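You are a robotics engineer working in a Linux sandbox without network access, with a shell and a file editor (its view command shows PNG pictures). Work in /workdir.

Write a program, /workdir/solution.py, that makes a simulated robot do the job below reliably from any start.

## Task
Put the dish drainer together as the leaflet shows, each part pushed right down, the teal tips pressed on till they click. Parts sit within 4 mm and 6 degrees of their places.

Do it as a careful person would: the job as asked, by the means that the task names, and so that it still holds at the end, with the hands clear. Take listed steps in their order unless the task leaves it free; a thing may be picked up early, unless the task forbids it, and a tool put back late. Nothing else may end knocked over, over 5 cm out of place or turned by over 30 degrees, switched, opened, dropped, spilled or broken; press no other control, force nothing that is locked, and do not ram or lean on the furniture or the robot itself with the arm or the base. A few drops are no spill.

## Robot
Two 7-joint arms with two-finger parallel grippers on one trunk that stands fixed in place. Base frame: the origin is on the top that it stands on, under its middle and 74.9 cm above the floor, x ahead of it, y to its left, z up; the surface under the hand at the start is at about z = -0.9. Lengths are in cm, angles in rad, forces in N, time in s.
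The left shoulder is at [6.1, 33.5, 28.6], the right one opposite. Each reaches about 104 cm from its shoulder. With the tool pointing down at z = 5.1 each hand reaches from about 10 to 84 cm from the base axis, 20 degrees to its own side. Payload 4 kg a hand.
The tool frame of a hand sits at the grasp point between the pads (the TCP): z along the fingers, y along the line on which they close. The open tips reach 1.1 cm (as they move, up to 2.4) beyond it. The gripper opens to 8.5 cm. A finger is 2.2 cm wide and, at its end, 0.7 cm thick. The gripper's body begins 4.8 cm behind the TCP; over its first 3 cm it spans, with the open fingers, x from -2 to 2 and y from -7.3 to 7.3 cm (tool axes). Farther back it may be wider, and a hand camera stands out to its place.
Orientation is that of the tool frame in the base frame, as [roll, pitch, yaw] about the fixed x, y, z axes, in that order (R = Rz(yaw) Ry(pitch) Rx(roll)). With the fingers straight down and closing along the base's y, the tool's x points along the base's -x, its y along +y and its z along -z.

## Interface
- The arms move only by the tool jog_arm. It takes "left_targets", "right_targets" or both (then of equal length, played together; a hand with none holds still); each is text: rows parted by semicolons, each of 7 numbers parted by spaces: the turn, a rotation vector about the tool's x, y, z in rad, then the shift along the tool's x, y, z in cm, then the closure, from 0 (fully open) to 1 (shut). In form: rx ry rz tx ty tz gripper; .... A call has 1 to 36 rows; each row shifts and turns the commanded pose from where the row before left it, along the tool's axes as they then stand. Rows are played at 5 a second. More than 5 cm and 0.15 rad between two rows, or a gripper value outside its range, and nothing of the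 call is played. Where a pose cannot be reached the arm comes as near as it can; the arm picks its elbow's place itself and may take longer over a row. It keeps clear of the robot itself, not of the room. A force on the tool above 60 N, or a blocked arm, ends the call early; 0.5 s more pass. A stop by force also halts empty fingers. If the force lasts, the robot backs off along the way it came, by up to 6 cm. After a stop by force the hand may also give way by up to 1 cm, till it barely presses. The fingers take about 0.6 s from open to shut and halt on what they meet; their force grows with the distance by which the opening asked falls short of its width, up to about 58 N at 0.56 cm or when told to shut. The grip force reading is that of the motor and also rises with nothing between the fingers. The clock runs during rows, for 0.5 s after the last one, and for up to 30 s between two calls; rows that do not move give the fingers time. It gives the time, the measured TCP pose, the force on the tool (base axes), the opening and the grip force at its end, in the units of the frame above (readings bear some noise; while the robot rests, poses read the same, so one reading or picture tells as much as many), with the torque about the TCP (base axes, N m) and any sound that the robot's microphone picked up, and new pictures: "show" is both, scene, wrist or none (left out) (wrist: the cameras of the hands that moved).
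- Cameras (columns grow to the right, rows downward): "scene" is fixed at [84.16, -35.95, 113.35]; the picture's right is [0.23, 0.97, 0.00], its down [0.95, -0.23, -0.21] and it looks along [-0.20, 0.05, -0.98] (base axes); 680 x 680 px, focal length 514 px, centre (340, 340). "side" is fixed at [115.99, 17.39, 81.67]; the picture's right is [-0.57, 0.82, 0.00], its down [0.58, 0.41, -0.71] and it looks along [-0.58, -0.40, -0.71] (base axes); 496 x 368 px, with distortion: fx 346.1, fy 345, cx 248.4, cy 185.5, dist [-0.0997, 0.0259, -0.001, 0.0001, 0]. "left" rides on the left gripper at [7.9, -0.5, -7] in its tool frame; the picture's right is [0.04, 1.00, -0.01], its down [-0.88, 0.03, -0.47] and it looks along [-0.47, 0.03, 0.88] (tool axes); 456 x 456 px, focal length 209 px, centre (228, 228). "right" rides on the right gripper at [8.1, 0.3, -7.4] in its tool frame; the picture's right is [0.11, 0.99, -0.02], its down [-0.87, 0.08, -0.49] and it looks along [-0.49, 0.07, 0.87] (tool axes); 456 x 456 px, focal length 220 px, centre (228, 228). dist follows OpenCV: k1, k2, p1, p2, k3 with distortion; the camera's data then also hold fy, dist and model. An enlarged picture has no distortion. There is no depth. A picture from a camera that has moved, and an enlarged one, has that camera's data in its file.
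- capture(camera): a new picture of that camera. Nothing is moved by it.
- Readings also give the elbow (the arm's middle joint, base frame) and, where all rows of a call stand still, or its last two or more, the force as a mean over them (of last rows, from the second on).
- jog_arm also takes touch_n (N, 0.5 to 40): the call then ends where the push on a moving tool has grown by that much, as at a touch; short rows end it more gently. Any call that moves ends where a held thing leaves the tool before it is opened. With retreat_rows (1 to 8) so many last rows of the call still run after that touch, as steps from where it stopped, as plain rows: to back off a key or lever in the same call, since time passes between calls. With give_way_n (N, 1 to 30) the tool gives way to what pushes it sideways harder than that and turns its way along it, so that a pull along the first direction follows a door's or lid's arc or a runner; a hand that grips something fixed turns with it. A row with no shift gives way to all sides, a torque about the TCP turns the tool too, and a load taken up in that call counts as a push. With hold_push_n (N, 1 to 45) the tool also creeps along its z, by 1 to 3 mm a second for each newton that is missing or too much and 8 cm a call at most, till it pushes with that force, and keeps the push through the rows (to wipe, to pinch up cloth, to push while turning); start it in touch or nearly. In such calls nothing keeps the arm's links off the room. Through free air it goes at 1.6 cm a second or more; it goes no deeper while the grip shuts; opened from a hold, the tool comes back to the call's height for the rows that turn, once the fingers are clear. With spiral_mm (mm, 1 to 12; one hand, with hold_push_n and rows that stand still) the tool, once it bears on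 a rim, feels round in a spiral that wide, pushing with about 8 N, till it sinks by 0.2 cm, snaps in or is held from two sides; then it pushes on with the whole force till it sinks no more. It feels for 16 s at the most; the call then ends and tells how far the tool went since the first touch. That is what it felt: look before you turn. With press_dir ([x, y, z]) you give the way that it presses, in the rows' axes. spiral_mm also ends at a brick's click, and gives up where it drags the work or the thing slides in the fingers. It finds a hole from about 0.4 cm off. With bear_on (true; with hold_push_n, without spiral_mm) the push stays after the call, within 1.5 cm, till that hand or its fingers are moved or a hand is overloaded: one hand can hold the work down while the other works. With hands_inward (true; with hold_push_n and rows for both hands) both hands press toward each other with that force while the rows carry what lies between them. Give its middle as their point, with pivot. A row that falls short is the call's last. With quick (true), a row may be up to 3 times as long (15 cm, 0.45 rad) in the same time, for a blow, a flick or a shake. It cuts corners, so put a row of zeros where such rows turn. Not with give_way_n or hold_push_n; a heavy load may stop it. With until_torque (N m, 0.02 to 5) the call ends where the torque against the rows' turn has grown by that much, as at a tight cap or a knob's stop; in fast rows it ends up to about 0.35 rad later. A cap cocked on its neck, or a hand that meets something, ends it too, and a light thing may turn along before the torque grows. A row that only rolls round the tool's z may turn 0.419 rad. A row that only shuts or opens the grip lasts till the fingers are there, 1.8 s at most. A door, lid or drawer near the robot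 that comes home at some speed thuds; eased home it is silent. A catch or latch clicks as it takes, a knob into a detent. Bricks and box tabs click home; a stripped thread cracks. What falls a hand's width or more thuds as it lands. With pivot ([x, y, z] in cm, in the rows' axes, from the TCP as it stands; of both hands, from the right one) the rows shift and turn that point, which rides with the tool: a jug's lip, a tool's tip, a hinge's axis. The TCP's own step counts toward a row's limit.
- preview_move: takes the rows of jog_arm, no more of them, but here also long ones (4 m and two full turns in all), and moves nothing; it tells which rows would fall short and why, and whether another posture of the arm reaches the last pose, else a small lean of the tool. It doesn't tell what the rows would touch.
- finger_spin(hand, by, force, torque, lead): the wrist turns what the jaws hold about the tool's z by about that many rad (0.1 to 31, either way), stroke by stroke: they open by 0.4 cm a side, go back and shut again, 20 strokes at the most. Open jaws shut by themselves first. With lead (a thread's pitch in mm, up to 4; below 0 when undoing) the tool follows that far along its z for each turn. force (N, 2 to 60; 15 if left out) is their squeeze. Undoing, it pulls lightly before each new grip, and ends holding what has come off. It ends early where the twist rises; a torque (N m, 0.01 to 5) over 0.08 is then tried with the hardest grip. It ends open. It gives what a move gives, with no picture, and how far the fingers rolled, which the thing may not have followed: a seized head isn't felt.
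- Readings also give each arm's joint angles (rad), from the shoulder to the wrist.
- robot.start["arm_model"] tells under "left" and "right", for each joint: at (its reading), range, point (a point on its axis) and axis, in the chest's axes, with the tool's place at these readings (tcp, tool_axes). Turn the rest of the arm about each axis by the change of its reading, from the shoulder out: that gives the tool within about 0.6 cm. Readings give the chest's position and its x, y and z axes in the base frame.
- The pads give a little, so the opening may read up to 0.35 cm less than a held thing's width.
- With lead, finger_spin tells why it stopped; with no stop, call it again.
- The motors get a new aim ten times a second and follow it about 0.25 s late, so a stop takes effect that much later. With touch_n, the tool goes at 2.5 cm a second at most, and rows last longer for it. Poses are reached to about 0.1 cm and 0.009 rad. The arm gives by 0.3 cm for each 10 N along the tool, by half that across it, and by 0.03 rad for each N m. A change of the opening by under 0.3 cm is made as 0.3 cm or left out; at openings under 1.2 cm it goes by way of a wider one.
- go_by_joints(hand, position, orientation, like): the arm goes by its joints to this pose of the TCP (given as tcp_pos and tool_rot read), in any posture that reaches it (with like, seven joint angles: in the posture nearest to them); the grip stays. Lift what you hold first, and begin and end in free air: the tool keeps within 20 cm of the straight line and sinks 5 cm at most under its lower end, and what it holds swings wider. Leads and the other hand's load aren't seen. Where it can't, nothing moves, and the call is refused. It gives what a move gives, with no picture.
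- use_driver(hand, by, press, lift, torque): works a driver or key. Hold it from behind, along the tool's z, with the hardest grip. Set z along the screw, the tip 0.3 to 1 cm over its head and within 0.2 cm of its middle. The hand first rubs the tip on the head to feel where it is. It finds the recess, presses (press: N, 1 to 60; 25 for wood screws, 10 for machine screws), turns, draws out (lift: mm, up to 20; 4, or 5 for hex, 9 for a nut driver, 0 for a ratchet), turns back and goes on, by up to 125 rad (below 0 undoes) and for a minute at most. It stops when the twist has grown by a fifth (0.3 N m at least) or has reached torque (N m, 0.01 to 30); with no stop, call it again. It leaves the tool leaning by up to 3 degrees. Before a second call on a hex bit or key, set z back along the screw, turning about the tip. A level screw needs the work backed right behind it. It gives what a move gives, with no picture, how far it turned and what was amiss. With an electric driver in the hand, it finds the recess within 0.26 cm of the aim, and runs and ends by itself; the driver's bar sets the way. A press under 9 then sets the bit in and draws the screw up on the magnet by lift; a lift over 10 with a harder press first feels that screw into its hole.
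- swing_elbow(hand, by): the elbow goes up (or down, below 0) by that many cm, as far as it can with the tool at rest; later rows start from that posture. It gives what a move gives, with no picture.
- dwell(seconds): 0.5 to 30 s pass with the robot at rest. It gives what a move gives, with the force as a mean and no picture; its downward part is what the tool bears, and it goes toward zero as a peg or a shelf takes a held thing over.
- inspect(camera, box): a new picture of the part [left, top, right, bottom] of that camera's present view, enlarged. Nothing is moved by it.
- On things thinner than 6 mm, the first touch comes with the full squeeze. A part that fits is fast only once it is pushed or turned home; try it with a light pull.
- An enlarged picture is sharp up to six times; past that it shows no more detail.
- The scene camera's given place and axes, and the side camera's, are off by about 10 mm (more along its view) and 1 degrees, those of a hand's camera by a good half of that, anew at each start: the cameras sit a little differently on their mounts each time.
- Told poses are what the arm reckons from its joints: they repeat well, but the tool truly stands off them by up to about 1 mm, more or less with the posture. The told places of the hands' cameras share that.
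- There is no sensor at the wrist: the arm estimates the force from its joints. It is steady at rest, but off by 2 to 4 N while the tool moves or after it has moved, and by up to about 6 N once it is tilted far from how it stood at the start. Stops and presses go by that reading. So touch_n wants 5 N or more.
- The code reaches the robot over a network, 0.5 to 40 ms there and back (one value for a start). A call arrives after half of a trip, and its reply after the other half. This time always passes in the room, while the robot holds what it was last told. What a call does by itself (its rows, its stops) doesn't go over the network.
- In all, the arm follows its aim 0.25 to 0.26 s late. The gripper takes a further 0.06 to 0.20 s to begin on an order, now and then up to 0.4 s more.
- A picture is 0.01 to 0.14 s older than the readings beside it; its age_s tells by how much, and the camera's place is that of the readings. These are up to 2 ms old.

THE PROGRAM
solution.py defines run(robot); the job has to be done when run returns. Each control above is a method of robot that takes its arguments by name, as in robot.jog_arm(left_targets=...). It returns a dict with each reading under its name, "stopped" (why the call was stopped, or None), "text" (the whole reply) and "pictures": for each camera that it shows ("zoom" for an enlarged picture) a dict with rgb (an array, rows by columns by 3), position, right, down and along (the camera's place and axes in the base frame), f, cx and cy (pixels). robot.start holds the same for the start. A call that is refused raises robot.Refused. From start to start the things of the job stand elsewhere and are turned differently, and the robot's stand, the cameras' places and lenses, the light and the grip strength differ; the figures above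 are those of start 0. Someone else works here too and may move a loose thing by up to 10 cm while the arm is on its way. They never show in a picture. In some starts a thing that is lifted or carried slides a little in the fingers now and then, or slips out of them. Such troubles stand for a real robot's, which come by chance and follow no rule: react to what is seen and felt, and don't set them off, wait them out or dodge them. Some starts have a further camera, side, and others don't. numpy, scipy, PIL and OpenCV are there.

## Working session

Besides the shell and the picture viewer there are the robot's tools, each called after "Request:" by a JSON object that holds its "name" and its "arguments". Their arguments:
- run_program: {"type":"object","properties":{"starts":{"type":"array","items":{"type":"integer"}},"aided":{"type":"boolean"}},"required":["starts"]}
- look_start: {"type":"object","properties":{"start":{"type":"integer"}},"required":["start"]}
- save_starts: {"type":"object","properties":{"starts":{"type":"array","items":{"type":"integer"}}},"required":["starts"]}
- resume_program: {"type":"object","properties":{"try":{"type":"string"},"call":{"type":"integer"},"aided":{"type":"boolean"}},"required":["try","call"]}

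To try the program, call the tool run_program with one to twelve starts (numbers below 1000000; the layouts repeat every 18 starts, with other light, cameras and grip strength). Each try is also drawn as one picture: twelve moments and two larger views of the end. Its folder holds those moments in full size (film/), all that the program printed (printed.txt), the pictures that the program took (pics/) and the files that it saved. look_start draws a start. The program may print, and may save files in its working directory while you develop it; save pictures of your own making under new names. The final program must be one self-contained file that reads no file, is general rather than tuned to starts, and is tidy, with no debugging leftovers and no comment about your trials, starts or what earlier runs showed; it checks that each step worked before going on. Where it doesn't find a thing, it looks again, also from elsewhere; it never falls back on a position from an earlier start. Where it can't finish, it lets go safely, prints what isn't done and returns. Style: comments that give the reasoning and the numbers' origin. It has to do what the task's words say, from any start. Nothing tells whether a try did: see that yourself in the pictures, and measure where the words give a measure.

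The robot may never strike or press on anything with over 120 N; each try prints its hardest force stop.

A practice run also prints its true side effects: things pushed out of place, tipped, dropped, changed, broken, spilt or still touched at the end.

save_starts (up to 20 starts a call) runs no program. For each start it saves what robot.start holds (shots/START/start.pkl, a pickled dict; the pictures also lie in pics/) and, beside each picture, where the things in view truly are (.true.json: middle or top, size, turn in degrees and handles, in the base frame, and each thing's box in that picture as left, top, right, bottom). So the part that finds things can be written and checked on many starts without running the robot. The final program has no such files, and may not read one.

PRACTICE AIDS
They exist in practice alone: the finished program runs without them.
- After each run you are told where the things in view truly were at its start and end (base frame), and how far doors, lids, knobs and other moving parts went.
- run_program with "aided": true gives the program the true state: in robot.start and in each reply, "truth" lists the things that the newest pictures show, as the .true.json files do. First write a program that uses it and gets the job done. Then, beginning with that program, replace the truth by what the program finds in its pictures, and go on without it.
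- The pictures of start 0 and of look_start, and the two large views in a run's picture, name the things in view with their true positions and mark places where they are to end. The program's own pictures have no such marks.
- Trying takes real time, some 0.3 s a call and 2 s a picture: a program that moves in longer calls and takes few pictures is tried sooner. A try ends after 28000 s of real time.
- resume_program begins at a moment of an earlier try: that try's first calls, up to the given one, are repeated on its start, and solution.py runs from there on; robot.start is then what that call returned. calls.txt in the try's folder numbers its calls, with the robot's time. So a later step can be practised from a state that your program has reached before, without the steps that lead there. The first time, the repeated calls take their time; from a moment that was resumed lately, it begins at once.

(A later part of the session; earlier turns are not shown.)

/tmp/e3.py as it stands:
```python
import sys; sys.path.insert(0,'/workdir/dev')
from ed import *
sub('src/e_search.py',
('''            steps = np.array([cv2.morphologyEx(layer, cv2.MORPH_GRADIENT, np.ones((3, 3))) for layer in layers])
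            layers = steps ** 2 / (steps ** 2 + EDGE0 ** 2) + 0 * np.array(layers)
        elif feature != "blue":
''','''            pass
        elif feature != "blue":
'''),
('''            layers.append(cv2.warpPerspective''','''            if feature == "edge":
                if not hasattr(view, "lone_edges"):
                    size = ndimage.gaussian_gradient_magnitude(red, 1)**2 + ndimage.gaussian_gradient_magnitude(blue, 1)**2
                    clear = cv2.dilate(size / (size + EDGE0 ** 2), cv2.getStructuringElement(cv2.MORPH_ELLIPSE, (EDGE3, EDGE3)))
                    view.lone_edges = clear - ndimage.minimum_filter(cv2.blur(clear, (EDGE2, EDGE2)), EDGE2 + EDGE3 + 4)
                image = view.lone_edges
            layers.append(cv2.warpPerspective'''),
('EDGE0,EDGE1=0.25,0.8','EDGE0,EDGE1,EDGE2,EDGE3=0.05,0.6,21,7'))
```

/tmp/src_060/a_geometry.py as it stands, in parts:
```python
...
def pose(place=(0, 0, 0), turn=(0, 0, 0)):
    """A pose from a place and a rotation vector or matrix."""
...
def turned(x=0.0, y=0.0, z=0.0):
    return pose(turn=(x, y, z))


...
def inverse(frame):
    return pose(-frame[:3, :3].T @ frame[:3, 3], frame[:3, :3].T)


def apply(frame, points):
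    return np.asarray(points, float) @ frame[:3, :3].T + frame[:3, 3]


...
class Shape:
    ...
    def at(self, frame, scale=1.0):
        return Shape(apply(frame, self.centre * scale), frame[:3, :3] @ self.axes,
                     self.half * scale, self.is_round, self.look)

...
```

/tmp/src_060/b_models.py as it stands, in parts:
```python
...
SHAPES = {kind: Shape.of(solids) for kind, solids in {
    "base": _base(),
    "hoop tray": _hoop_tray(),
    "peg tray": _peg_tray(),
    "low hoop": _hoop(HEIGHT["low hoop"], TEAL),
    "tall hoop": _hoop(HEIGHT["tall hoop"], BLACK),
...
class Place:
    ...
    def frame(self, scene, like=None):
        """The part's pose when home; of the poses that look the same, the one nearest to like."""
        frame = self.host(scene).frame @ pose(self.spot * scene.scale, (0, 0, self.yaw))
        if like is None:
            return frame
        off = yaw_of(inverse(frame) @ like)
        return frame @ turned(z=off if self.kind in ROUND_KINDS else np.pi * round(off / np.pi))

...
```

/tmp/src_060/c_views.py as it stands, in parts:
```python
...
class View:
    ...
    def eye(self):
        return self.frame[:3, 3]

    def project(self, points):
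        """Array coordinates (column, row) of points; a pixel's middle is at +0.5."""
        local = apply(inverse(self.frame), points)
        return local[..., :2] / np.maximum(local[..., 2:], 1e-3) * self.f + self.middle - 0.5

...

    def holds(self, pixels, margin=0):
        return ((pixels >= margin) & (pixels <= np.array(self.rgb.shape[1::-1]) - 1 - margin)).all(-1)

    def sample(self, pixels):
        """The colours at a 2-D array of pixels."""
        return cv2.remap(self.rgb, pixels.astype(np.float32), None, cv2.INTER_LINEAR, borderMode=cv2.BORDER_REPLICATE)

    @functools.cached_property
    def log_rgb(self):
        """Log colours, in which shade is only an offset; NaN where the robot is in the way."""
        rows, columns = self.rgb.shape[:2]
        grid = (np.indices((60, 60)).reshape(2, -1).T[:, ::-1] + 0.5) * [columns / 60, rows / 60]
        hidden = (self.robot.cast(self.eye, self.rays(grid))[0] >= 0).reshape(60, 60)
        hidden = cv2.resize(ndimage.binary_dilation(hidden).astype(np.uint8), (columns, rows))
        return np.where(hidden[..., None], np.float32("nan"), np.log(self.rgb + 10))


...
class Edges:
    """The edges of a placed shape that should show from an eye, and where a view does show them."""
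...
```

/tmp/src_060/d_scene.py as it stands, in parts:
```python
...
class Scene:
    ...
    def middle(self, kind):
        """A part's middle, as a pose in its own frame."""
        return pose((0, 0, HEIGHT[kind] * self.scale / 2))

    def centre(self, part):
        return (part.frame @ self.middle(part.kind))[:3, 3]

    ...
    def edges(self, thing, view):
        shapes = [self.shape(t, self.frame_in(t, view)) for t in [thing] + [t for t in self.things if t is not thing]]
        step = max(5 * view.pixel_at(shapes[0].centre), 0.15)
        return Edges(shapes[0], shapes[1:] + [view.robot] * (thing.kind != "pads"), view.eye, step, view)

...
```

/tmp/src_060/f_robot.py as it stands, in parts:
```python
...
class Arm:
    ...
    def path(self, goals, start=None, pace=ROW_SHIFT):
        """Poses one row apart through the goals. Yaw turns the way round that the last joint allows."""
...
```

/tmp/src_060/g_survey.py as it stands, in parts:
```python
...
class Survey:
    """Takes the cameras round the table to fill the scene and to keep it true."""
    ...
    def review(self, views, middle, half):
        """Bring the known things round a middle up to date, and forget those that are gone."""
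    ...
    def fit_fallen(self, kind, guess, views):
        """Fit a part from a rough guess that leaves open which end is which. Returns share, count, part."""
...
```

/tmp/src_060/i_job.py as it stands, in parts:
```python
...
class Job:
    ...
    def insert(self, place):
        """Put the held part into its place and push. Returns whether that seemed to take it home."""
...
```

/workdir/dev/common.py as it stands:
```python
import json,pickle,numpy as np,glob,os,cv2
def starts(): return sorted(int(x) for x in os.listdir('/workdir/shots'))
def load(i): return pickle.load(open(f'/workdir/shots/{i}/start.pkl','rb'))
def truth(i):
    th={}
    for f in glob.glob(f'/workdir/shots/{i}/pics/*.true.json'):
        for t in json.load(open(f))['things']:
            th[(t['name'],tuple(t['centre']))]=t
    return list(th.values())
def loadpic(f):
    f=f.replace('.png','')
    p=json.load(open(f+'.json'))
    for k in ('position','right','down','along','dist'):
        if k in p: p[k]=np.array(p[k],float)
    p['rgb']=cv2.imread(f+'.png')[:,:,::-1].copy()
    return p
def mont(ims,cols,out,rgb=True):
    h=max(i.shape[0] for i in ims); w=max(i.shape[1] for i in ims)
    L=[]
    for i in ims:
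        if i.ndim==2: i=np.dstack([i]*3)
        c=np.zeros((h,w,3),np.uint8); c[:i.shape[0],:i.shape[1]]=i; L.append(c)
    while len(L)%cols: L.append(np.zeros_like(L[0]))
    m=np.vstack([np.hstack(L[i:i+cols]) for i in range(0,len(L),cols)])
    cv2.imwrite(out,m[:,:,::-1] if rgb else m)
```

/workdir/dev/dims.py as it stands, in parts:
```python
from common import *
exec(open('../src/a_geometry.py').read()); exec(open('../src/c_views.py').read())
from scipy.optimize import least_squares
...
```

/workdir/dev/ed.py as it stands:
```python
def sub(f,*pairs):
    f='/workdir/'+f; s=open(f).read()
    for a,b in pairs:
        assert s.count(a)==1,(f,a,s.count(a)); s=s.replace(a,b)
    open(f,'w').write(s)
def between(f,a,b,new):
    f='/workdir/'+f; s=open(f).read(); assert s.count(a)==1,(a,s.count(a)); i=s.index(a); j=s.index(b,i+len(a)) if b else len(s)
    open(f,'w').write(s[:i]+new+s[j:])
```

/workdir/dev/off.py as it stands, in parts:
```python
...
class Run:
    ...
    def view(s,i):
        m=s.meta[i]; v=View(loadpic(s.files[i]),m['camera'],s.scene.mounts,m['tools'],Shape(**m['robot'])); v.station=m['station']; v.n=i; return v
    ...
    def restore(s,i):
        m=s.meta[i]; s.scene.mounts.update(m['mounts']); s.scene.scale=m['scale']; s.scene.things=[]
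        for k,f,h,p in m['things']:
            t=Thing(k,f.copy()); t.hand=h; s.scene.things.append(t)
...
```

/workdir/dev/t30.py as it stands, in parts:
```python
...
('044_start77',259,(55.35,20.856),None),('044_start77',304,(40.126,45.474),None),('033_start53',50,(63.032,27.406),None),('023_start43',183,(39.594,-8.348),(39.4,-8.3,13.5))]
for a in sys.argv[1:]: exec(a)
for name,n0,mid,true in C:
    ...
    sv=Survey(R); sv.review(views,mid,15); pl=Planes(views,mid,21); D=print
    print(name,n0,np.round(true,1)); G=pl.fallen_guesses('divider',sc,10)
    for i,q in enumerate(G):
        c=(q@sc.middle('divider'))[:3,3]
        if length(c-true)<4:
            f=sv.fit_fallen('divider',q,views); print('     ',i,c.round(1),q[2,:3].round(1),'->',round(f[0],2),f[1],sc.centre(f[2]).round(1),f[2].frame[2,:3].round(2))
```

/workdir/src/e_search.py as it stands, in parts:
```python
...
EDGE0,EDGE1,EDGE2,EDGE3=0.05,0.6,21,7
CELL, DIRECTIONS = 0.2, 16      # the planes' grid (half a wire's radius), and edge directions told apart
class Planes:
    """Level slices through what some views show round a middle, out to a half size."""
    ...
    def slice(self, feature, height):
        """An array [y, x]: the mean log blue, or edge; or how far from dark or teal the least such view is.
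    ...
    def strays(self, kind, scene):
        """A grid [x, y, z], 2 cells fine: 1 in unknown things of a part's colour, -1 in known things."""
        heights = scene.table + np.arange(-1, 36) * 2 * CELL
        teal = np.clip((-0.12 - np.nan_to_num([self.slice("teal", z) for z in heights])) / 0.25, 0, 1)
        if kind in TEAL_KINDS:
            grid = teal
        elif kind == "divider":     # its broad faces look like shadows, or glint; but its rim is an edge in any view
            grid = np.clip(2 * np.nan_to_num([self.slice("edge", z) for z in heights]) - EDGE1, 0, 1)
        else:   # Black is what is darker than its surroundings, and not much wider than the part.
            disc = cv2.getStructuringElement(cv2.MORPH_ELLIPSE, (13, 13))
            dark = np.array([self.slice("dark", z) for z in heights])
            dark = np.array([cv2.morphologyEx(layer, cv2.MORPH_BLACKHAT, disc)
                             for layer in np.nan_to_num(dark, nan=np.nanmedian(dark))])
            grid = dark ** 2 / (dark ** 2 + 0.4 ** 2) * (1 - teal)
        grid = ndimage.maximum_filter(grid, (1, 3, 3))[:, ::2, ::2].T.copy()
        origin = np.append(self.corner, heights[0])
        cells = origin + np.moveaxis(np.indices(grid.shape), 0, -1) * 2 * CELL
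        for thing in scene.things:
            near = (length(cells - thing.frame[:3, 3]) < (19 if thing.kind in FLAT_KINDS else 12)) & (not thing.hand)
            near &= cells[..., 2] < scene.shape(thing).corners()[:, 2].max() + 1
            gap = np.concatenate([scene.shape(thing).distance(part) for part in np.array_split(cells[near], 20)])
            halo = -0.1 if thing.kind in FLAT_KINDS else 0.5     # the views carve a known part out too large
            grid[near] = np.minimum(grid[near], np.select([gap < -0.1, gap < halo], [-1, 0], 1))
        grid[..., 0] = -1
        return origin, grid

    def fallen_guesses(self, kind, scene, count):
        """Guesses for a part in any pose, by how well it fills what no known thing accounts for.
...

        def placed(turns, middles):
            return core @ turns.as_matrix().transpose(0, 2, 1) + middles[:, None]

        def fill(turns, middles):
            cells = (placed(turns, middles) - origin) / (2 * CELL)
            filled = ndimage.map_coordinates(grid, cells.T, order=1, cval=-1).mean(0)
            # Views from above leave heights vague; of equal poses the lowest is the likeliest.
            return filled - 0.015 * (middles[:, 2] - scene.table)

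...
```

```bash
cd /workdir/dev; sed -n 8,55p ../src/e_search.py; python3 /tmp/e3.py 2>&1 | tail -2; cat ed.py
```

```text
EDGE0,EDGE1,EDGE2,EDGE3=0.05,0.6,21,7
CELL, DIRECTIONS = 0.2, 16      # the planes' grid (half a wire's radius), and edge directions told apart


class Planes:
    """Level slices through what some views show round a middle, out to a half size."""

    def __init__(self, views, middle, half):
        self.views, self.cache = views, {}
        self.corner = np.asarray(middle[:2], float) - half
        self.size = tuple(int(v) for v in np.broadcast_to(2 * np.asarray(half) / CELL, 2))

    def holds(self, point):
        return (abs((point[:2] - self.corner) / CELL / self.size - 0.5) < 0.5).all()

    def slice(self, feature, height):
        """An array [y, x]: the mean log blue, or edge; or how far from dark or teal the least such view is.

        A point inside a dark part looks dark from everywhere, so the last two carve out the parts
        wherever most of the camera stations see them.
        """
        layers, seen = [], collections.defaultdict(bool)
        for view in self.views:
            lens = np.array([[view.f, 0, view.middle[0] - 0.5], [0, view.f, view.middle[1] - 0.5], [0, 0, 1]])
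            plane = np.array([[CELL, 0, self.corner[0]], [0, CELL, self.corner[1]], [0, 0, height], [0, 0, 1]])
            red, green, blue = np.moveaxis(view.log_rgb, 2, 0)
            image = red - green if feature == "teal" else red if feature == "dark" else blue
            if feature == "edge":
                if not hasattr(view, "lone_edges"):
                    size = ndimage.gaussian_gradient_magnitude(red, 1)**2 + ndimage.gaussian_gradient_magnitude(blue, 1)**2
                    clear = cv2.dilate(size / (size + EDGE0 ** 2), cv2.getStructuringElement(cv2.MORPH_ELLIPSE, (EDGE3, EDGE3)))
                    view.lone_edges = clear - ndimage.minimum_filter(cv2.blur(clear, (EDGE2, EDGE2)), EDGE2 + EDGE3 + 4)
                image = view.lone_edges
            layers.append(cv2.warpPerspective(image, lens @ inverse(view.frame)[:3] @ plane, self.size,
                                              flags=cv2.INTER_LINEAR | cv2.WARP_INVERSE_MAP, borderValue=np.nan))
            seen[view.station] |= np.isfinite(layers[-1])
        if feature == "edge":
            pass
        elif feature != "blue":
            return np.where(2 * sum(seen.values()) > len(seen), np.fmax.reduce(layers), np.float32("nan"))
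        count = np.isfinite(layers).sum(0)
        return np.where(count > 0, np.nansum(layers, 0) / np.maximum(count, 1), np.nan).astype(np.float32)

    def edge_maps(self, feature, height):
        """For each direction, how clearly the slice rises that way near each second cell (0 to 1)."""
        key = feature, round(height, 1)
        if key not in self.cache:
           ^^^^^^^^^^^^^
AssertionError: ('/workdir/src/e_search.py', '            steps = np.array([cv2.morphologyEx(layer, cv2.MORPH_GRADIENT, np.ones((3, 3))) for layer in layers])\n            layers = steps ** 2 / (steps ** 2 + EDGE0 ** 2) + 0 * np.array(layers)\n        elif feature != "blue":\n', 0)
def sub(f,*pairs):
    f='/workdir/'+f; s=open(f).read()
    for a,b in pairs:
        assert s.count(a)==1,(f,a,s.count(a)); s=s.replace(a,b)
    open(f,'w').write(s)
def between(f,a,b,new):
    f='/workdir/'+f; s=open(f).read(); assert s.count(a)==1,(a,s.count(a)); i=s.index(a); j=s.index(b,i+len(a)) if b else len(s)
    open(f,'w').write(s[:i]+new+s[j:])
```

```bash
cd /workdir/dev; cat > t31.py <<'EOF'
from off import *
import off
for a in sys.argv[1:]: exec(a,vars(off))
r=Run('057_start104'); n0=182; mid=np.array([52.037,15.987,0])
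r.restore(n0+19); sc=r.scene; views=[r.view(i) for i in range(n0,n0+20)]
views=sum([views[i:i+4] for i in range(16,-1,-4)],[])
for i in range(0,20,4):
    for v in views[i:i+4]: v.shift=views[i].shift
class R: scene=sc
sv=Survey(R); sv.review(views,mid,15); pl=Planes(views,mid,21)
best=None
for yaw in (1.4,1.57,1.75):
  for tl in (1.2,1.57,1.9,-1.2,-1.57,-1.9):
    f=sv.fit_fallen('divider',pose((52.1,11.5,10.5))@turned(z=yaw)@turned(y=tl)@inverse(sc.middle('divider')),views)
    if not best or f[0]>best[0]: best=f
f=best; print(f[0],f[1],sc.centre(f[2]),f[2].frame[:3,:3]); pickle.dump(f[2].frame,open('/tmp/true104.pkl','wb'))
o,grid=pl.strays('divider',sc)
rim=apply(f[2].frame,Edges(SHAPES['divider'].at(np.eye(4),sc.scale), [], np.array([0, 500, 0]), 0.8).place * [1, 0, 1])
g=ndimage.map_coordinates(grid,((rim-o)/.4).T,order=1,cval=-1); print(g.round(1),g.mean(),rim[:,2].max())
print([float(np.nanmax(pl.slice('edge',z))) for z in (0,5,10)],views[0].lone_edges.dtype,[v.lone_edges.max() for v in views][:5])
for q in pl.fallen_guesses('divider',sc,10): print((q@sc.middle('divider'))[:3,3])
i,j=((np.array([52.1,11.5])-o[:2])/.4).astype(int)
im=np.hstack([np.pad(grid[i+k,j-25:j+25].T[::-1],1) for k in (-2,-1,0,1,2)])
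a=cv2.resize(((im+1)*127).astype(np.uint8),None,fx=5,fy=5,interpolation=0)
b=np.hstack([cv2.resize(((grid[:,:,k]+1)*127).astype(np.uint8),(325,325),interpolation=0) for k in (1,10,20,30)])
cv2.imwrite('/tmp/m.png',np.vstack([a,b]))
EOF
python3 t31.py 2>&1 | cut -c1-250
```

```text
numpy/_core/fromnumeric.py:86: RuntimeWarning: overflow encountered in reduce
  return ufunc.reduce(obj, axis, dtype, out, **passkwargs)
/workdir/src/e_search.py:116: RuntimeWarning: overflow encountered in multiply
  grid = np.clip(2 * np.nan_to_num([self.slice("edge", z) for z in heights]) - EDGE1, 0, 1)
0.9862155388471178 798 [52.145 11.486 10.46 ] [[-0.019  1.     0.009]
 [ 0.673  0.019 -0.739]
 [-0.739 -0.008 -0.674]]
[-1.  -1.  -1.   0.6  0.5  0.8  0.8 -1.  -1.  -1.  -1.   1.   1.   1.   0.8  0.7  0.5  0.4  0.5  0.6  0.7 -0.1  0.7  0.8  0.9  0.  -0.1  0.7  0.7  0.8  0.8  1. ] 0.2845796 15.297748706042784
[0.962481677532196, 4.0123996880200475e+36, 1.0030999695419094e+37] float32 [0.9853451, nan, 0.9790175, nan, 0.98571575]
   guesses divider [0.91 0.88 0.84 0.83 0.79 0.79 0.79 0.78 0.77 0.76]
[69.044 34.007  4.815]
[35.353  9.179  1.714]
[35.371  9.191  1.8  ]
[35.241 10.579  1.534]
[51.928 20.362  2.232]
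[35.279  1.562  4.006]
[50.467 20.424  1.969]
[34.887  0.704  9.174]
[35.463  9.123  2.355]
[52.241 20.423  2.472]
```

View /tmp/m.png

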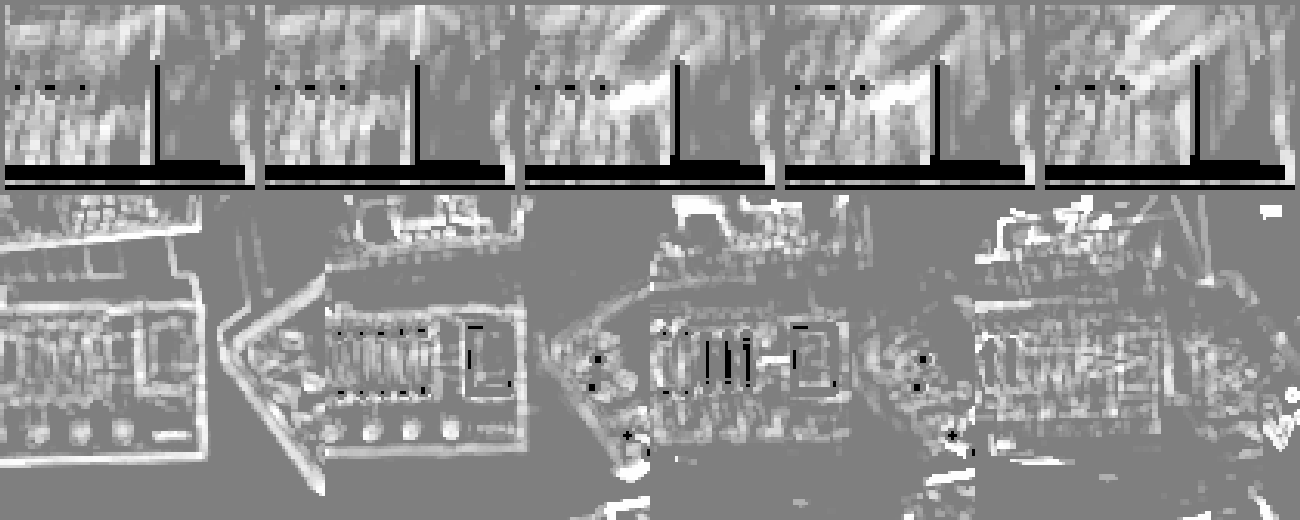

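```bash
cd /workdir/dev; sed -n 50,75p ../src/c_views.py; cat > /tmp/e4.py <<'EOF'
import sys; sys.path.insert(0,'/workdir/dev')
from ed import *
between('src/e_search.py','''            if feature == "edge":
                if not hasattr''','''            layers.append(cv2.warp''','')
sub('src/e_search.py',
('''            image = red - green if feature == "teal" else red if feature == "dark" else blue
''','''            image = view.rims if feature == "rim" else {"teal": red - green, "dark": red, "blue": blue}[feature]
'''),
('''        if feature == "edge":
            pass
        elif feature != "blue":
            return np.where(2 * sum(seen.values()) > len(seen), np.fmax.reduce(layers), np.float32("nan"))
        count = np.isfinite(layers).sum(0)
        return np.where(count > 0, np.nansum(layers, 0) / np.maximum(count, 1), np.nan).astype(np.float32)
''','''        mean = np.nansum(layers, 0) / np.maximum(np.isfinite(layers).sum(0), 1)
        known = 2 * sum(seen.values()) > (0 if feature == "blue" else len(seen))
        return np.where(known, mean if feature in ("blue", "rim") else np.fmax.reduce(layers), np.nan).astype("float32")
'''),
('self.slice("edge", z)','self.slice("rim", z)'),
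('np.arange(-1, 36)','np.arange(-1, 46)'))
sub('src/c_views.py',('''    @functools.cached_property
    def log_rgb''','''    @functools.cached_property
    def rims(self):
        """How clearly an edge passes within 3 pixels (0 to 1), with a plain face beside it; print has none."""
        rise = np.nan_to_num(ndimage.gaussian_gradient_magnitude(self.log_rgb, 1, axes=(0, 1)) ** 2).sum(2)
        clear = cv2.dilate(rise / (rise + EDGE0 ** 2), cv2.getStructuringElement(cv2.MORPH_ELLIPSE, (EDGE3, EDGE3)))
        return clear - ndimage.minimum_filter(cv2.blur(clear, (EDGE2, EDGE2)), EDGE2 + EDGE3 + 4) + 0 * self.log_rgb[..., 0]

    @functools.cached_property
    def log_rgb'''))
EOF
python3 /tmp/e4.py; sed -i 's/^for a in sys.argv\[1:\]: exec(a)/import off\nfor a in sys.argv[1:]: exec(a,vars(off))/; s/        if length(c-true)<4:/        if length(c-true)<4 and not ok:/; s/G=pl.fallen_guesses/ok=0; G=pl.fallen_guesses/; s/f=sv.fit_fallen(.divider.,q,views);/& ok=f[0]>.75;/' t30.py; python3 -c "import scipy; print(scipy.__version__)"; (python3 t30.py EDGE0=0.06 2>&1 | grep -v tray | cut -c1-130 > /tmp/o1 &  python3 t30.py EDGE0=0.04 EDGE1=0.8 2>&1 | grep -v tray | cut -c1-130 > /tmp/o2; wait); cat /tmp/o1; echo; cat /tmp/o2
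```

```text
        """The colours at a 2-D array of pixels."""
        return cv2.remap(self.rgb, pixels.astype(np.float32), None, cv2.INTER_LINEAR, borderMode=cv2.BORDER_REPLICATE)

    def log_rgb(self):
        """Log colours, in which shade is only an offset; NaN where the robot is in the way."""
        rows, columns = self.rgb.shape[:2]
        grid = (np.indices((60, 60)).reshape(2, -1).T[:, ::-1] + 0.5) * [columns / 60, rows / 60]
        hidden = (self.robot.cast(self.eye, self.rays(grid))[0] >= 0).reshape(60, 60)
        hidden = cv2.resize(ndimage.binary_dilation(hidden).astype(np.uint8), (columns, rows))
        return np.where(hidden[..., None], np.float32("nan"), np.log(self.rgb + 10))


def _edge_mixes():
    """For each pair of looks, the mix of colours in which they differ most, and which way."""
    change = np.log(TYPICAL_RGB[None] / TYPICAL_RGB[:, None]) - [0, 1e-3, 0]
    mix = np.eye(3)[abs(change).argmax(-1)]
    # Teal in shade is darker than black in the light, so these two are told apart by hue.
    mix[TEAL, BLACK] = mix[BLACK, TEAL] = (-1, 1, 0)
    return mix, np.sign((mix * change).sum(-1))


EDGE_MIX, EDGE_SIGN = _edge_mixes()


class Edges:
1.16.1
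057_start104 182 [52.1 11.5 10.5]
   guesses divider [0.85 0.82 0.77 0.74 0.74 0.73 0.73 0.73 0.73 0.73]
057_start104 202 [52.1 11.5 10.5]
   guesses divider [0.86 0.8  0.76 0.76 0.7  0.7  0.68 0.67 0.67 0.67]
057_start104 222 [52.1 11.5 10.5]
   guesses divider [0.85 0.81 0.74 0.73 0.73 0.72 0.72 0.71 0.7  0.7 ]
015_start7 202 [61.2 11.6  1.1]
   guesses divider [0.95 0.86 0.84 0.83 0.82 0.81 0.81 0.81 0.81 0.81]
      0 [61.3 11.5  1.2] [ 0.   1.  -0.2] -> 0.87 594 [61.2 11.6  1.1] [ 0.01  0.98 -0.21]
015_start7 408 [60.1 10.8  1. ]
   guesses divider [0.81 0.74 0.74 0.73 0.73 0.72 0.72 0.72 0.72 0.72]
      0 [60.3 11.   1.3] [ 0.  -1.  -0.2] -> 0.86 481 [60.1 10.8  1. ] [ 0.01 -0.98 -0.19]
029_start43 77 [ 17.2 -66.1  -0.5]
   guesses divider [0.93 0.76 0.72 0.71 0.7  0.7  0.68 0.66 0.63 0.62]
      0 [ 17.2 -66.   -0.3] [ 0.1  1.  -0. ] -> 0.92 495 [ 17.2 -66.1  -0.5] [ 0.  1. -0.]
031_start43 1164 [38.8 -5.9 -0.4]
   guesses divider [0.98 0.9  0.88 0.82 0.82 0.81 0.8  0.8  0.77 0.77]
      0 [38.7 -5.9 -0.5] [-0. -1. -0.] -> 0.86 876 [38.8 -5.9 -0.4] [ 0. -1.  0.]
044_start77 259 [51.3 26.5  1. ]
   guesses divider [0.95 0.81 0.8  0.76 0.73 0.72 0.71 0.7  0.7  0.7 ]
      0 [51.3 26.5  1.2] [-0.3 -0.9  0.1] -> 0.81 692 [51.3 26.4  0.9] [-0.29 -0.95  0.08]
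044_start77 304 [40.  45.7 -0.6]
   guesses divider [1.   0.84 0.81 0.8  0.6  0.58 0.56 0.56 0.55 0.55]
      0 [39.9 45.7 -0.7] [-0.  1. -0.] -> 0.97 886 [40.  45.7 -0.6] [-0.  1. -0.]
033_start53 50 [67.8 34.2  5.5]
   guesses divider [0.81 0.67 0.67 0.66 0.64 0.64 0.64 0.64 0.64 0.63]
      0 [67.8 34.2  5.8] [-0.  -0.1  1. ] -> 0.83 575 [67.8 34.2  5.5] [ 0.   -0.11  0.99]
023_start43 183 [39.4 -8.3 13.5]
   guesses divider [0.84 0.81 0.79 0.78 0.77 0.74 0.74 0.73 0.72 0.72]

057_start104 182 [52.1 11.5 10.5]
   guesses divider [0.69 0.66 0.66 0.65 0.62 0.61 0.59 0.58 0.58 0.56]
057_start104 202 [52.1 11.5 10.5]
   guesses divider [0.68 0.65 0.62 0.59 0.58 0.56 0.56 0.55 0.55 0.54]
057_start104 222 [52.1 11.5 10.5]
   guesses divider [0.63 0.63 0.61 0.61 0.59 0.58 0.57 0.57 0.56 0.54]
015_start7 202 [61.2 11.6  1.1]
   guesses divider [0.85 0.79 0.78 0.7  0.7  0.69 0.68 0.68 0.68 0.68]
      0 [61.1 11.5  1.2] [-0.   1.  -0.2] -> 0.87 594 [61.2 11.6  1.1] [ 0.01  0.98 -0.21]
015_start7 408 [60.1 10.8  1. ]
   guesses divider [0.68 0.66 0.64 0.63 0.63 0.61 0.61 0.6  0.59 0.58]
      0 [60.2 10.9  1.3] [-0.   1.  -0.2] -> 0.87 482 [60.1 10.8  1. ] [-0.01  0.98 -0.19]
029_start43 77 [ 17.2 -66.1  -0.5]
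   guesses divider [0.77 0.64 0.63 0.62 0.6  0.58 0.56 0.51 0.51 0.5 ]
      0 [ 17.2 -66.1  -0.4] [-0. -1. -0.] -> 0.93 494 [ 17.2 -66.1  -0.5] [-0. -1. -0.]
031_start43 1164 [38.8 -5.9 -0.4]
   guesses divider [0.86 0.81 0.79 0.78 0.75 0.74 0.7  0.69 0.69 0.68]
      0 [38.8 -5.9 -0.3] [-0. -1.  0.] -> 0.86 876 [38.8 -5.9 -0.4] [ 0. -1.  0.]
044_start77 259 [51.3 26.5  1. ]
   guesses divider [0.81 0.68 0.65 0.57 0.57 0.57 0.57 0.56 0.56 0.55]
      0 [51.3 26.6  1.2] [-0.3 -1.   0.1] -> 0.81 692 [51.3 26.4  0.9] [-0.29 -0.95  0.08]
044_start77 304 [40.  45.7 -0.6]
   guesses divider [0.98 0.81 0.79 0.77 0.57 0.51 0.44 0.44 0.44 0.43]
      0 [40.  45.6 -0.6] [ 0.1 -1.  -0. ] -> 0.97 884 [40.  45.7 -0.6] [ 0. -1. -0.]
033_start53 50 [67.8 34.2  5.5]
   guesses divider [0.55 0.55 0.53 0.53 0.52 0.48 0.47 0.47 0.46 0.46]
      2 [67.8 34.1  5.9] [-0.  -0.1  1. ] -> 0.82 583 [67.9 34.2  5.5] [ 0.   -0.11  0.99]
023_start43 183 [39.4 -8.3 13.5]
   guesses divider [0.73 0.69 0.68 0.66 0.65 0.64 0.63 0.6  0.58 0.58]
```

```bash
cd /workdir/dev; cat > /tmp/e5.py <<'EOF'
import sys; sys.path.insert(0,'/workdir/dev')
from ed import *
sub('src/e_search.py',
('filled - 0.015 * (','filled - 0.015 * (kind != "divider") * ('),
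('''            grid = np.clip(2 * np.nan''','''            if MASK:
              for view in self.views:
                known = np.zeros(view.rims.shape, np.uint8)
                for thing in scene.things:
                    for pixel in view.project(scene.edges(thing, view).place):
                        cv2.circle(known, pixel.astype(int), MASK, 1, -1)
                view.rims[known > 0] = np.minimum(view.rims[known > 0], MASKV)
            grid = np.clip(2 * np.nan'''),
('EDGE0,EDGE1,','MASK,MASKV=0,0.35\nEDGE0,EDGE1,'))
EOF
python3 /tmp/e5.py; sed -i "s/sc,10)/sc,30)/" t30.py; (python3 t30.py 2>&1 | grep -v tray | cut -c1-130 > /tmp/o1 &  python3 t30.py MASK=5 2>&1 | grep -v tray | cut -c1-130 > /tmp/o2; wait); cat /tmp/o1; echo; cat /tmp/o2
```

```text
057_start104 182 [52.1 11.5 10.5]
   guesses divider [0.9  0.87 0.86 0.86 0.82 0.77 0.77 0.77 0.75 0.74 0.74 0.74 0.73 0.73 0.73 0.72 0.72 0.71 0.71 0.7  0.68 0.68 
      26 [52.1 10.5  9.8] [0.5 0.  0.9] -> 0.99 801 [52.1 11.5 10.5] [ 0.74  0.01 -0.68]
057_start104 202 [52.1 11.5 10.5]
   guesses divider [0.89 0.86 0.77 0.77 0.76 0.75 0.74 0.74 0.74 0.74 0.74 0.73 0.73 0.73 0.73 0.73 0.73 0.71 0.71 0.71 0.71 0.7  
057_start104 222 [52.1 11.5 10.5]
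   guesses divider [0.86 0.83 0.79 0.78 0.77 0.76 0.76 0.75 0.74 0.74 0.74 0.73 0.72 0.72 0.71 0.71 0.7  0.7  0.7  0.7  0.7  0.69 
015_start7 202 [61.2 11.6  1.1]
   guesses divider [0.98 0.92 0.88 0.86 0.86 0.86 0.86 0.86 0.86 0.85 0.85 0.85 0.84 0.84 0.84 0.84 0.84 0.83 0.83 0.83 0.83 0.83 
      0 [61.1 11.6  1.3] [ 0.   1.  -0.2] -> 0.87 594 [61.2 11.6  1.1] [ 0.01  0.98 -0.21]
015_start7 408 [60.1 10.8  1. ]
   guesses divider [0.83 0.78 0.78 0.77 0.76 0.76 0.76 0.76 0.75 0.75 0.75 0.75 0.75 0.74 0.74 0.73 0.73 0.72 0.72 0.71 0.71 0.71 
      0 [60.3 10.9  1.3] [ 0.   1.  -0.2] -> 0.87 482 [60.1 10.8  1. ] [-0.01  0.98 -0.19]
029_start43 77 [ 17.2 -66.1  -0.5]
   guesses divider [0.93 0.84 0.83 0.83 0.81 0.77 0.75 0.68 0.67 0.67 0.67 0.67 0.66 0.65 0.64 0.64 0.64 0.62 0.62 0.62 0.61 0.6  
      0 [ 17.2 -66.   -0.3] [-0. -1.  0.] -> 0.93 494 [ 17.2 -66.1  -0.5] [-0. -1. -0.]
031_start43 1164 [38.8 -5.9 -0.4]
   guesses divider [0.99 0.93 0.92 0.91 0.9  0.87 0.85 0.83 0.82 0.82 0.81 0.8  0.79 0.79 0.78 0.78 0.77 0.77 0.77 0.76 0.75 0.74 
      0 [38.8 -5.9 -0.2] [0. 1. 0.] -> 0.86 876 [38.8 -5.9 -0.4] [-0.  1.  0.]
044_start77 259 [51.3 26.5  1. ]
   guesses divider [0.99 0.84 0.83 0.78 0.76 0.75 0.74 0.74 0.73 0.73 0.73 0.72 0.72 0.72 0.72 0.71 0.71 0.71 0.7  0.7  0.7  0.7  
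      0 [51.3 26.5  1.3] [-0.3 -1.   0.1] -> 0.81 692 [51.3 26.4  0.9] [-0.29 -0.95  0.08]
044_start77 304 [40.  45.7 -0.6]
   guesses divider [1.   0.85 0.83 0.82 0.65 0.61 0.61 0.61 0.61 0.6  0.6  0.59 0.59 0.59 0.58 0.58 0.58 0.58 0.58 0.57 0.57 0.56 
      0 [39.9 45.6 -0.7] [-0.  1.  0.] -> 0.97 886 [40.  45.7 -0.6] [-0.  1. -0.]
033_start53 50 [67.8 34.2  5.5]
   guesses divider [0.88 0.72 0.72 0.69 0.69 0.69 0.69 0.68 0.68 0.68 0.68 0.67 0.67 0.67 0.66 0.66 0.65 0.65 0.64 0.64 0.64 0.63 
      0 [67.8 34.1  5.8] [-0.  -0.1  1. ] -> 0.84 577 [67.8 34.2  5.5] [ 0.   -0.11  0.99]
023_start43 183 [39.4 -8.3 13.5]
   guesses divider [0.87 0.86 0.82 0.81 0.8  0.79 0.78 0.78 0.78 0.77 0.77 0.77 0.77 0.76 0.76 0.75 0.75 0.75 0.75 0.74 0.74 0.74 

057_start104 182 [52.1 11.5 10.5]
   guesses divider [0.9  0.87 0.87 0.84 0.79 0.78 0.77 0.75 0.74 0.73 0.71 0.71 0.7  0.65 0.64 0.6  0.58 0.58 0.57 0.57 0.57 0.55 
      21 [52.2 12.1 11.1] [-0.7  0.   0.7] -> 0.99 797 [52.1 11.5 10.5] [-0.74 -0.01 -0.67]
057_start104 202 [52.1 11.5 10.5]
   guesses divider [0.89 0.86 0.79 0.78 0.74 0.72 0.72 0.68 0.68 0.66 0.64 0.62 0.62 0.6  0.59 0.59 0.58 0.57 0.57 0.57 0.52 0.5  
      22 [52.  11.6 10.3] [-0.7  0.  -0.8] -> 0.98 679 [52.1 11.5 10.4] [-0.74 -0.01 -0.67]
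057_start104 222 [52.1 11.5 10.5]
   guesses divider [0.86 0.83 0.78 0.77 0.76 0.76 0.75 0.73 0.71 0.71 0.7  0.7  0.7  0.7  0.7  0.7  0.69 0.69 0.68 0.68 0.67 0.67 
015_start7 202 [61.2 11.6  1.1]
   guesses divider [0.91 0.89 0.89 0.88 0.87 0.86 0.86 0.86 0.85 0.85 0.85 0.85 0.85 0.84 0.84 0.83 0.83 0.83 0.83 0.83 0.83 0.83 
      23 [61.1 11.6  1.3] [-0.  -1.  -0.2] -> 0.87 594 [61.2 11.6  1.1] [-0.01 -0.98 -0.21]
015_start7 408 [60.1 10.8  1. ]
   guesses divider [0.8  0.78 0.78 0.78 0.78 0.77 0.77 0.77 0.76 0.75 0.74 0.74 0.74 0.73 0.71 0.71 0.7  0.69 0.69 0.69 0.69 0.68 
      16 [60.3 11.   1.4] [-0.  -1.  -0.2] -> 0.86 481 [60.1 10.8  1. ] [ 0.01 -0.98 -0.19]
029_start43 77 [ 17.2 -66.1  -0.5]
   guesses divider [0.94 0.84 0.83 0.83 0.81 0.77 0.75 0.62 0.61 0.61 0.6  0.6  0.58 0.58 0.57 0.56 0.56 0.56 0.56 0.55 0.55 0.54 
      0 [ 17.2 -66.   -0.3] [0.1 1.  0. ] -> 0.92 495 [ 17.2 -66.1  -0.5] [ 0.  1. -0.]
031_start43 1164 [38.8 -5.9 -0.4]
   guesses divider [0.99 0.93 0.92 0.91 0.91 0.87 0.84 0.83 0.82 0.81 0.79 0.79 0.79 0.78 0.78 0.78 0.77 0.77 0.75 0.75 0.74 0.73 
      0 [38.8 -5.9 -0.3] [0. 1. 0.] -> 0.86 876 [38.8 -5.9 -0.4] [-0.  1.  0.]
044_start77 259 [51.3 26.5  1. ]
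   guesses divider [0.87 0.78 0.7  0.65 0.63 0.63 0.62 0.61 0.61 0.6  0.59 0.58 0.57 0.57 0.57 0.56 0.56 0.55 0.55 0.55 0.54 0.53 
      0 [51.3 26.5  1.2] [0.3 1.  0.1] -> 0.81 695 [51.3 26.4  0.9] [0.29 0.95 0.08]
044_start77 304 [40.  45.7 -0.6]
   guesses divider [1.   0.85 0.82 0.81 0.62 0.61 0.6  0.6  0.59 0.59 0.59 0.59 0.59 0.58 0.58 0.57 0.56 0.56 0.55 0.55 0.54 0.53 
      0 [39.8 45.8 -0.7] [ 0. -1. -0.] -> 0.97 884 [40.  45.7 -0.6] [ 0. -1. -0.]
033_start53 50 [67.8 34.2  5.5]
   guesses divider [0.71 0.64 0.63 0.63 0.63 0.63 0.62 0.62 0.61 0.61 0.61 0.61 0.6  0.6  0.59 0.59 0.59 0.59 0.58 0.58 0.58 0.57 
      0 [67.7 34.1  5.8] [-0.  -0.1  1. ] -> 0.83 575 [67.8 34.2  5.5] [ 0.   -0.11  0.99]
023_start43 183 [39.4 -8.3 13.5]
   guesses divider [0.87 0.87 0.86 0.86 0.83 0.83 0.82 0.8  0.8  0.8  0.79 0.78 0.77 0.77 0.77 0.76 0.75 0.75 0.75 0.74 0.72 0.71 
```

```bash
cd /workdir/dev; cat > /tmp/e6.py <<'EOF'
import sys; sys.path.insert(0,'/workdir/dev')
from ed import *
between('src/e_search.py','''            if MASK:''','''            grid = np.clip(2 * np.nan''','')
sub('src/e_search.py',
('MASK,MASKV=0,0.35\n','FACE=0.5\n'),
('''        def placed(turns, middles):
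            return core @''','''        face = 0.4 * core[:12 * (kind == "divider")]
        def placed(turns, middles, core=core):
            return core @'''),
('''            # Views from above''','''            if len(face):
                filled -= FACE * abs(ndimage.map_coordinates(grid, ((placed(turns, middles, face) - origin) / (2 * CELL)).T, order=1, cval=-1)).mean(0)
            # Views from above'''))
EOF
python3 /tmp/e6.py; (python3 t30.py 2>&1 | grep -v tray | cut -c1-110 > /tmp/o1 &  python3 t30.py FACE=1 2>&1 | grep -v tray | cut -c1-110 > /tmp/o2; wait); cat /tmp/o1; echo; cat /tmp/o2
```

```text
057_start104 182 [52.1 11.5 10.5]
   guesses divider [0.75 0.73 0.72 0.72 0.71 0.69 0.67 0.65 0.64 0.63 0.63 0.62 0.62 0.59 0.59 0.59 0.59 0.58 
      15 [52.1 11.4 10.4] [ 0.7 -0.  -0.7] -> 0.99 800 [52.1 11.5 10.5] [ 0.74  0.01 -0.67]
057_start104 202 [52.1 11.5 10.5]
   guesses divider [0.64 0.63 0.63 0.6  0.59 0.59 0.59 0.58 0.58 0.57 0.57 0.57 0.56 0.56 0.56 0.55 0.55 0.54 
057_start104 222 [52.1 11.5 10.5]
   guesses divider [0.77 0.72 0.71 0.7  0.7  0.69 0.68 0.65 0.64 0.64 0.63 0.63 0.61 0.6  0.6  0.6  0.6  0.59 
      10 [54.2 10.4  7.6] [ 0.3  0.  -1. ] -> 0.21 445 [54.1 10.6  7.4] [ 0.28  0.   -0.96]
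      17 [54.  10.4  7.9] [ 0.1 -0.   1. ] -> 0.21 486 [53.7 10.   8.1] [ 0.  0. -1.]
015_start7 202 [61.2 11.6  1.1]
   guesses divider [0.98 0.84 0.81 0.77 0.7  0.7  0.69 0.68 0.68 0.67 0.67 0.66 0.66 0.66 0.65 0.64 0.64 0.64 
      0 [61.3 11.5  1.3] [-0.   1.  -0.2] -> 0.87 594 [61.2 11.6  1.1] [ 0.01  0.98 -0.21]
015_start7 408 [60.1 10.8  1. ]
   guesses divider [0.83 0.76 0.76 0.75 0.65 0.62 0.6  0.57 0.56 0.55 0.55 0.54 0.54 0.54 0.54 0.53 0.53 0.53 
      0 [60.3 10.9  1.3] [-0.   1.  -0.2] -> 0.87 482 [60.1 10.8  1. ] [-0.01  0.98 -0.19]
029_start43 77 [ 17.2 -66.1  -0.5]
   guesses divider [0.93 0.77 0.74 0.72 0.71 0.71 0.66 0.64 0.61 0.59 0.59 0.58 0.56 0.55 0.54 0.54 0.54 0.54 
      0 [ 17.2 -66.1  -0.3] [-0. -1. -0.] -> 0.93 494 [ 17.2 -66.1  -0.5] [-0. -1. -0.]
031_start43 1164 [38.8 -5.9 -0.4]
   guesses divider [0.99 0.92 0.91 0.83 0.82 0.81 0.78 0.75 0.74 0.72 0.71 0.71 0.69 0.68 0.67 0.67 0.67 0.67 
      0 [38.8 -5.9 -0.2] [ 0. -1.  0.] -> 0.86 876 [38.8 -5.9 -0.4] [ 0. -1.  0.]
044_start77 259 [51.3 26.5  1. ]
   guesses divider [0.98 0.83 0.83 0.77 0.7  0.7  0.7  0.69 0.69 0.69 0.67 0.67 0.67 0.64 0.64 0.64 0.63 0.63 
      0 [51.3 26.5  1.2] [0.3 0.9 0.1] -> 0.81 695 [51.3 26.4  0.9] [0.29 0.95 0.08]
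044_start77 304 [40.  45.7 -0.6]
   guesses divider [1.   0.86 0.85 0.82 0.54 0.51 0.5  0.49 0.48 0.48 0.47 0.46 0.46 0.45 0.45 0.45 0.45 0.45 
      0 [40.  45.7 -0.5] [-0.  1.  0.] -> 0.97 886 [40.  45.7 -0.6] [-0.  1. -0.]
033_start53 50 [67.8 34.2  5.5]
   guesses divider [0.84 0.71 0.7  0.66 0.65 0.65 0.65 0.64 0.61 0.61 0.6  0.58 0.58 0.57 0.57 0.57 0.55 0.54 
      0 [67.7 33.9  5.9] [0.  0.1 1. ] -> 0.83 577 [67.8 34.2  5.5] [0.   0.12 0.99]
023_start43 183 [39.4 -8.3 13.5]
   guesses divider [0.9  0.74 0.71 0.71 0.71 0.69 0.69 0.69 0.68 0.68 0.67 0.65 0.65 0.65 0.64 0.64 0.64 0.63 
      23 [39.5 -8.4 12.2] [-0.  -0.1 -1. ] -> 0.98 590 [39.5 -8.3 13.3] [0.   0.02 1.  ]

057_start104 182 [52.1 11.5 10.5]
   guesses divider [0.75 0.73 0.72 0.72 0.71 0.69 0.68 0.66 0.64 0.62 0.62 0.59 0.57 0.56 0.55 0.55 0.54 0.54 
      15 [50.2 11.6  7.9] [-0.3 -0.5  0.8] -> 0.17 615 [50.  11.2  7.8] [-0.22  0.43 -0.87]
      19 [50.5 11.7  8.4] [0.1 0.3 0.9] -> 0.19 613 [50.8 11.6  8.3] [ 0.19 -0.35 -0.92]
      20 [53.2 11.3 12. ] [-0.4  0.2  0.9] -> 0.31 728 [53.1 11.4 12.1] [-0.29 -0.19 -0.94]
      24 [49.4 12.3 12.6] [-0.2 -0.4  0.9] -> 0.18 702 [49.4 12.  12.2] [-0.24  0.33 -0.91]
057_start104 202 [52.1 11.5 10.5]
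   guesses divider [0.59 0.58 0.55 0.55 0.55 0.54 0.54 0.54 0.54 0.54 0.54 0.53 0.53 0.53 0.52 0.52 0.51 0.51 
      14 [50.1 10.4  7.3] [-0.2 -0.2  1. ] -> 0.19 533 [50.4 10.4  7.4] [-0.32  0.07 -0.94]
      18 [50.3 10.6  7.5] [0.1 0.1 1. ] -> 0.19 475 [50.3 10.6  7.2] [ 0.31 -0.04 -0.95]
057_start104 222 [52.1 11.5 10.5]
   guesses divider [0.76 0.71 0.7  0.7  0.69 0.67 0.66 0.61 0.61 0.61 0.61 0.6  0.59 0.59 0.57 0.55 0.55 0.55 
      10 [54.2 10.4  7.9] [-0.3 -0.  -1. ] -> 0.25 478 [54.  10.3  8.4] [-0.27 -0.01 -0.96]
      16 [53.9 10.2  8. ] [ 0.1 -0.   1. ] -> 0.21 537 [53.7 10.1  8.1] [ 0.11  0.01 -0.99]
015_start7 202 [61.2 11.6  1.1]
   guesses divider [0.99 0.88 0.81 0.78 0.7  0.69 0.68 0.68 0.66 0.66 0.66 0.66 0.66 0.65 0.65 0.65 0.64 0.63 
      0 [61.2 11.5  1.3] [-0.   1.  -0.2] -> 0.87 594 [61.2 11.6  1.1] [ 0.01  0.98 -0.21]
015_start7 408 [60.1 10.8  1. ]
   guesses divider [0.83 0.77 0.75 0.73 0.64 0.62 0.58 0.57 0.53 0.52 0.52 0.52 0.52 0.52 0.51 0.5  0.5  0.5  
      0 [60.3 10.9  1.3] [-0.   1.  -0.2] -> 0.87 482 [60.1 10.8  1. ] [-0.01  0.98 -0.19]
029_start43 77 [ 17.2 -66.1  -0.5]
   guesses divider [0.94 0.77 0.75 0.65 0.64 0.64 0.62 0.55 0.55 0.54 0.54 0.53 0.53 0.53 0.52 0.52 0.51 0.5  
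      0 [ 17.1 -66.   -0.3] [-0.1 -1.  -0. ] -> 0.93 494 [ 17.2 -66.1  -0.5] [-0. -1. -0.]
031_start43 1164 [38.8 -5.9 -0.4]
   guesses divider [0.99 0.91 0.9  0.86 0.82 0.81 0.81 0.75 0.71 0.7  0.68 0.66 0.66 0.66 0.65 0.65 0.65 0.64 
      0 [38.9 -5.9 -0.2] [0. 1. 0.] -> 0.86 876 [38.8 -5.9 -0.4] [-0.  1.  0.]
044_start77 259 [51.3 26.5  1. ]
   guesses divider [0.99 0.83 0.83 0.72 0.7  0.7  0.7  0.7  0.7  0.68 0.67 0.67 0.67 0.65 0.65 0.63 0.63 0.61 
      0 [51.3 26.5  1.2] [-0.3 -1.   0.1] -> 0.81 692 [51.3 26.4  0.9] [-0.29 -0.95  0.08]
044_start77 304 [40.  45.7 -0.6]
   guesses divider [1.   0.85 0.82 0.79 0.51 0.49 0.49 0.48 0.48 0.45 0.44 0.44 0.44 0.44 0.43 0.43 0.43 0.43 
      0 [40.  45.7 -0.5] [-0.  1.  0.] -> 0.97 886 [40.  45.7 -0.6] [-0.  1. -0.]
033_start53 50 [67.8 34.2  5.5]
   guesses divider [0.84 0.7  0.68 0.66 0.64 0.62 0.62 0.61 0.61 0.58 0.56 0.56 0.55 0.54 0.54 0.54 0.53 0.52 
      0 [67.7 34.   5.8] [0.  0.1 1. ] -> 0.83 577 [67.8 34.2  5.5] [0.   0.12 0.99]
023_start43 183 [39.4 -8.3 13.5]
   guesses divider [0.9  0.82 0.73 0.73 0.71 0.71 0.7  0.68 0.67 0.65 0.65 0.64 0.64 0.64 0.63 0.62 0.62 0.62 
      19 [39.6 -8.4 12.2] [ 0.1  0.  -1. ] -> 0.97 589 [39.5 -8.3 13.3] [-0.   -0.02  1.  ]
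```

```bash
cd /workdir/dev; rm -rf /tmp/src_rim; cp -r ../src /tmp/src_rim; cp /tmp/src_060/* ../src/; sed -i 's/np.arange(-1, 36)/np.arange(-1, 46)/' ../src/e_search.py; python3 t30.py 2>&1 | grep -v tray | cut -c1-110
```

```text
057_start104 182 [52.1 11.5 10.5]
   guesses divider [0.78 0.78 0.78 0.78 0.74 0.74 0.74 0.74 0.72 0.72 0.71 0.71 0.71 0.71 0.71 0.7  0.7  0.7  
057_start104 202 [52.1 11.5 10.5]
   guesses divider [0.76 0.76 0.76 0.75 0.74 0.74 0.74 0.73 0.71 0.71 0.7  0.69 0.67 0.67 0.67 0.67 0.66 0.66 
057_start104 222 [52.1 11.5 10.5]
   guesses divider [0.78 0.75 0.75 0.75 0.72 0.72 0.71 0.71 0.71 0.7  0.7  0.7  0.68 0.67 0.66 0.66 0.66 0.65 
      19 [51.4 11.7 11. ] [-0.7 -0.  -0.7] -> 0.96 482 [52.2 11.6 10.5] [-0.74 -0.   -0.67]
015_start7 202 [61.2 11.6  1.1]
   guesses divider [0.82 0.8  0.79 0.78 0.75 0.75 0.75 0.74 0.73 0.72 0.72 0.71 0.7  0.7  0.7  0.69 0.65 0.65 
      0 [61.2 11.5 -0.3] [-0.1  1.  -0. ] -> 0.87 594 [61.2 11.6  1.1] [ 0.01  0.98 -0.21]
015_start7 408 [60.1 10.8  1. ]
   guesses divider [0.8  0.79 0.79 0.77 0.76 0.76 0.76 0.76 0.73 0.73 0.72 0.72 0.72 0.71 0.71 0.71 0.7  0.69 
      0 [60.9 10.8  2. ] [-0.6  0.8 -0.3] -> 0.5 461 [60.6 10.6  2.2] [-0.4   0.9  -0.19]
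      1 [60.8 10.7  1.3] [-0.2  1.  -0.2] -> 0.71 503 [60.8 10.7  1.2] [-0.    0.98 -0.2 ]
      2 [60.6 11.2  2.6] [ 0.8 -0.6 -0.2] -> 0.24 407 [60.6 11.1  3.1] [ 0.8  -0.58 -0.17]
      3 [60.7 10.6  0.8] [ 0.1 -1.  -0. ] -> 0.86 481 [60.1 10.8  1. ] [ 0.01 -0.98 -0.19]
029_start43 77 [ 17.2 -66.1  -0.5]
   guesses divider [0.69 0.68 0.67 0.66 0.61 0.59 0.59 0.57 0.56 0.56 0.54 0.52 0.49 0.49 0.49 0.47 0.45 0.45 
031_start43 1164 [38.8 -5.9 -0.4]
   guesses divider [0.62 0.61 0.6  0.59 0.59 0.59 0.57 0.57 0.44 0.42 0.41 0.41 0.4  0.39 0.39 0.38 0.38 0.37 
      13 [38.5 -5.6 -0.4] [ 0.1  1.  -0. ] -> 0.86 876 [38.8 -5.9 -0.4] [-0.  1.  0.]
044_start77 259 [51.3 26.5  1. ]
   guesses divider [0.79 0.78 0.78 0.77 0.63 0.6  0.6  0.6  0.58 0.58 0.55 0.54 0.54 0.53 0.53 0.52 0.51 0.51 
      0 [51.2 26.5  1.1] [ 0.5  0.9 -0. ] -> 0.81 695 [51.3 26.4  0.9] [0.29 0.95 0.08]
044_start77 304 [40.  45.7 -0.6]
   guesses divider [0.7  0.66 0.66 0.65 0.65 0.65 0.65 0.65 0.65 0.65 0.65 0.65 0.64 0.64 0.64 0.64 0.63 0.63 
      0 [39.8 45.7 -0.7] [ 0.  1. -0.] -> 0.97 886 [40.  45.7 -0.6] [-0.  1. -0.]
033_start53 50 [67.8 34.2  5.5]
   guesses divider [0.7  0.7  0.69 0.68 0.68 0.68 0.67 0.67 0.64 0.63 0.63 0.63 0.61 0.6  0.6  0.59 0.59 0.59 
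      1 [68.2 34.5  5.8] [ 0. -0.  1.] -> 0.83 577 [67.8 34.2  5.5] [0.   0.12 0.99]
023_start43 183 [39.4 -8.3 13.5]
   guesses divider [0.8  0.8  0.8  0.8  0.65 0.65 0.65 0.64 0.63 0.62 0.62 0.62 0.62 0.61 0.61 0.61 0.61 0.61 
```

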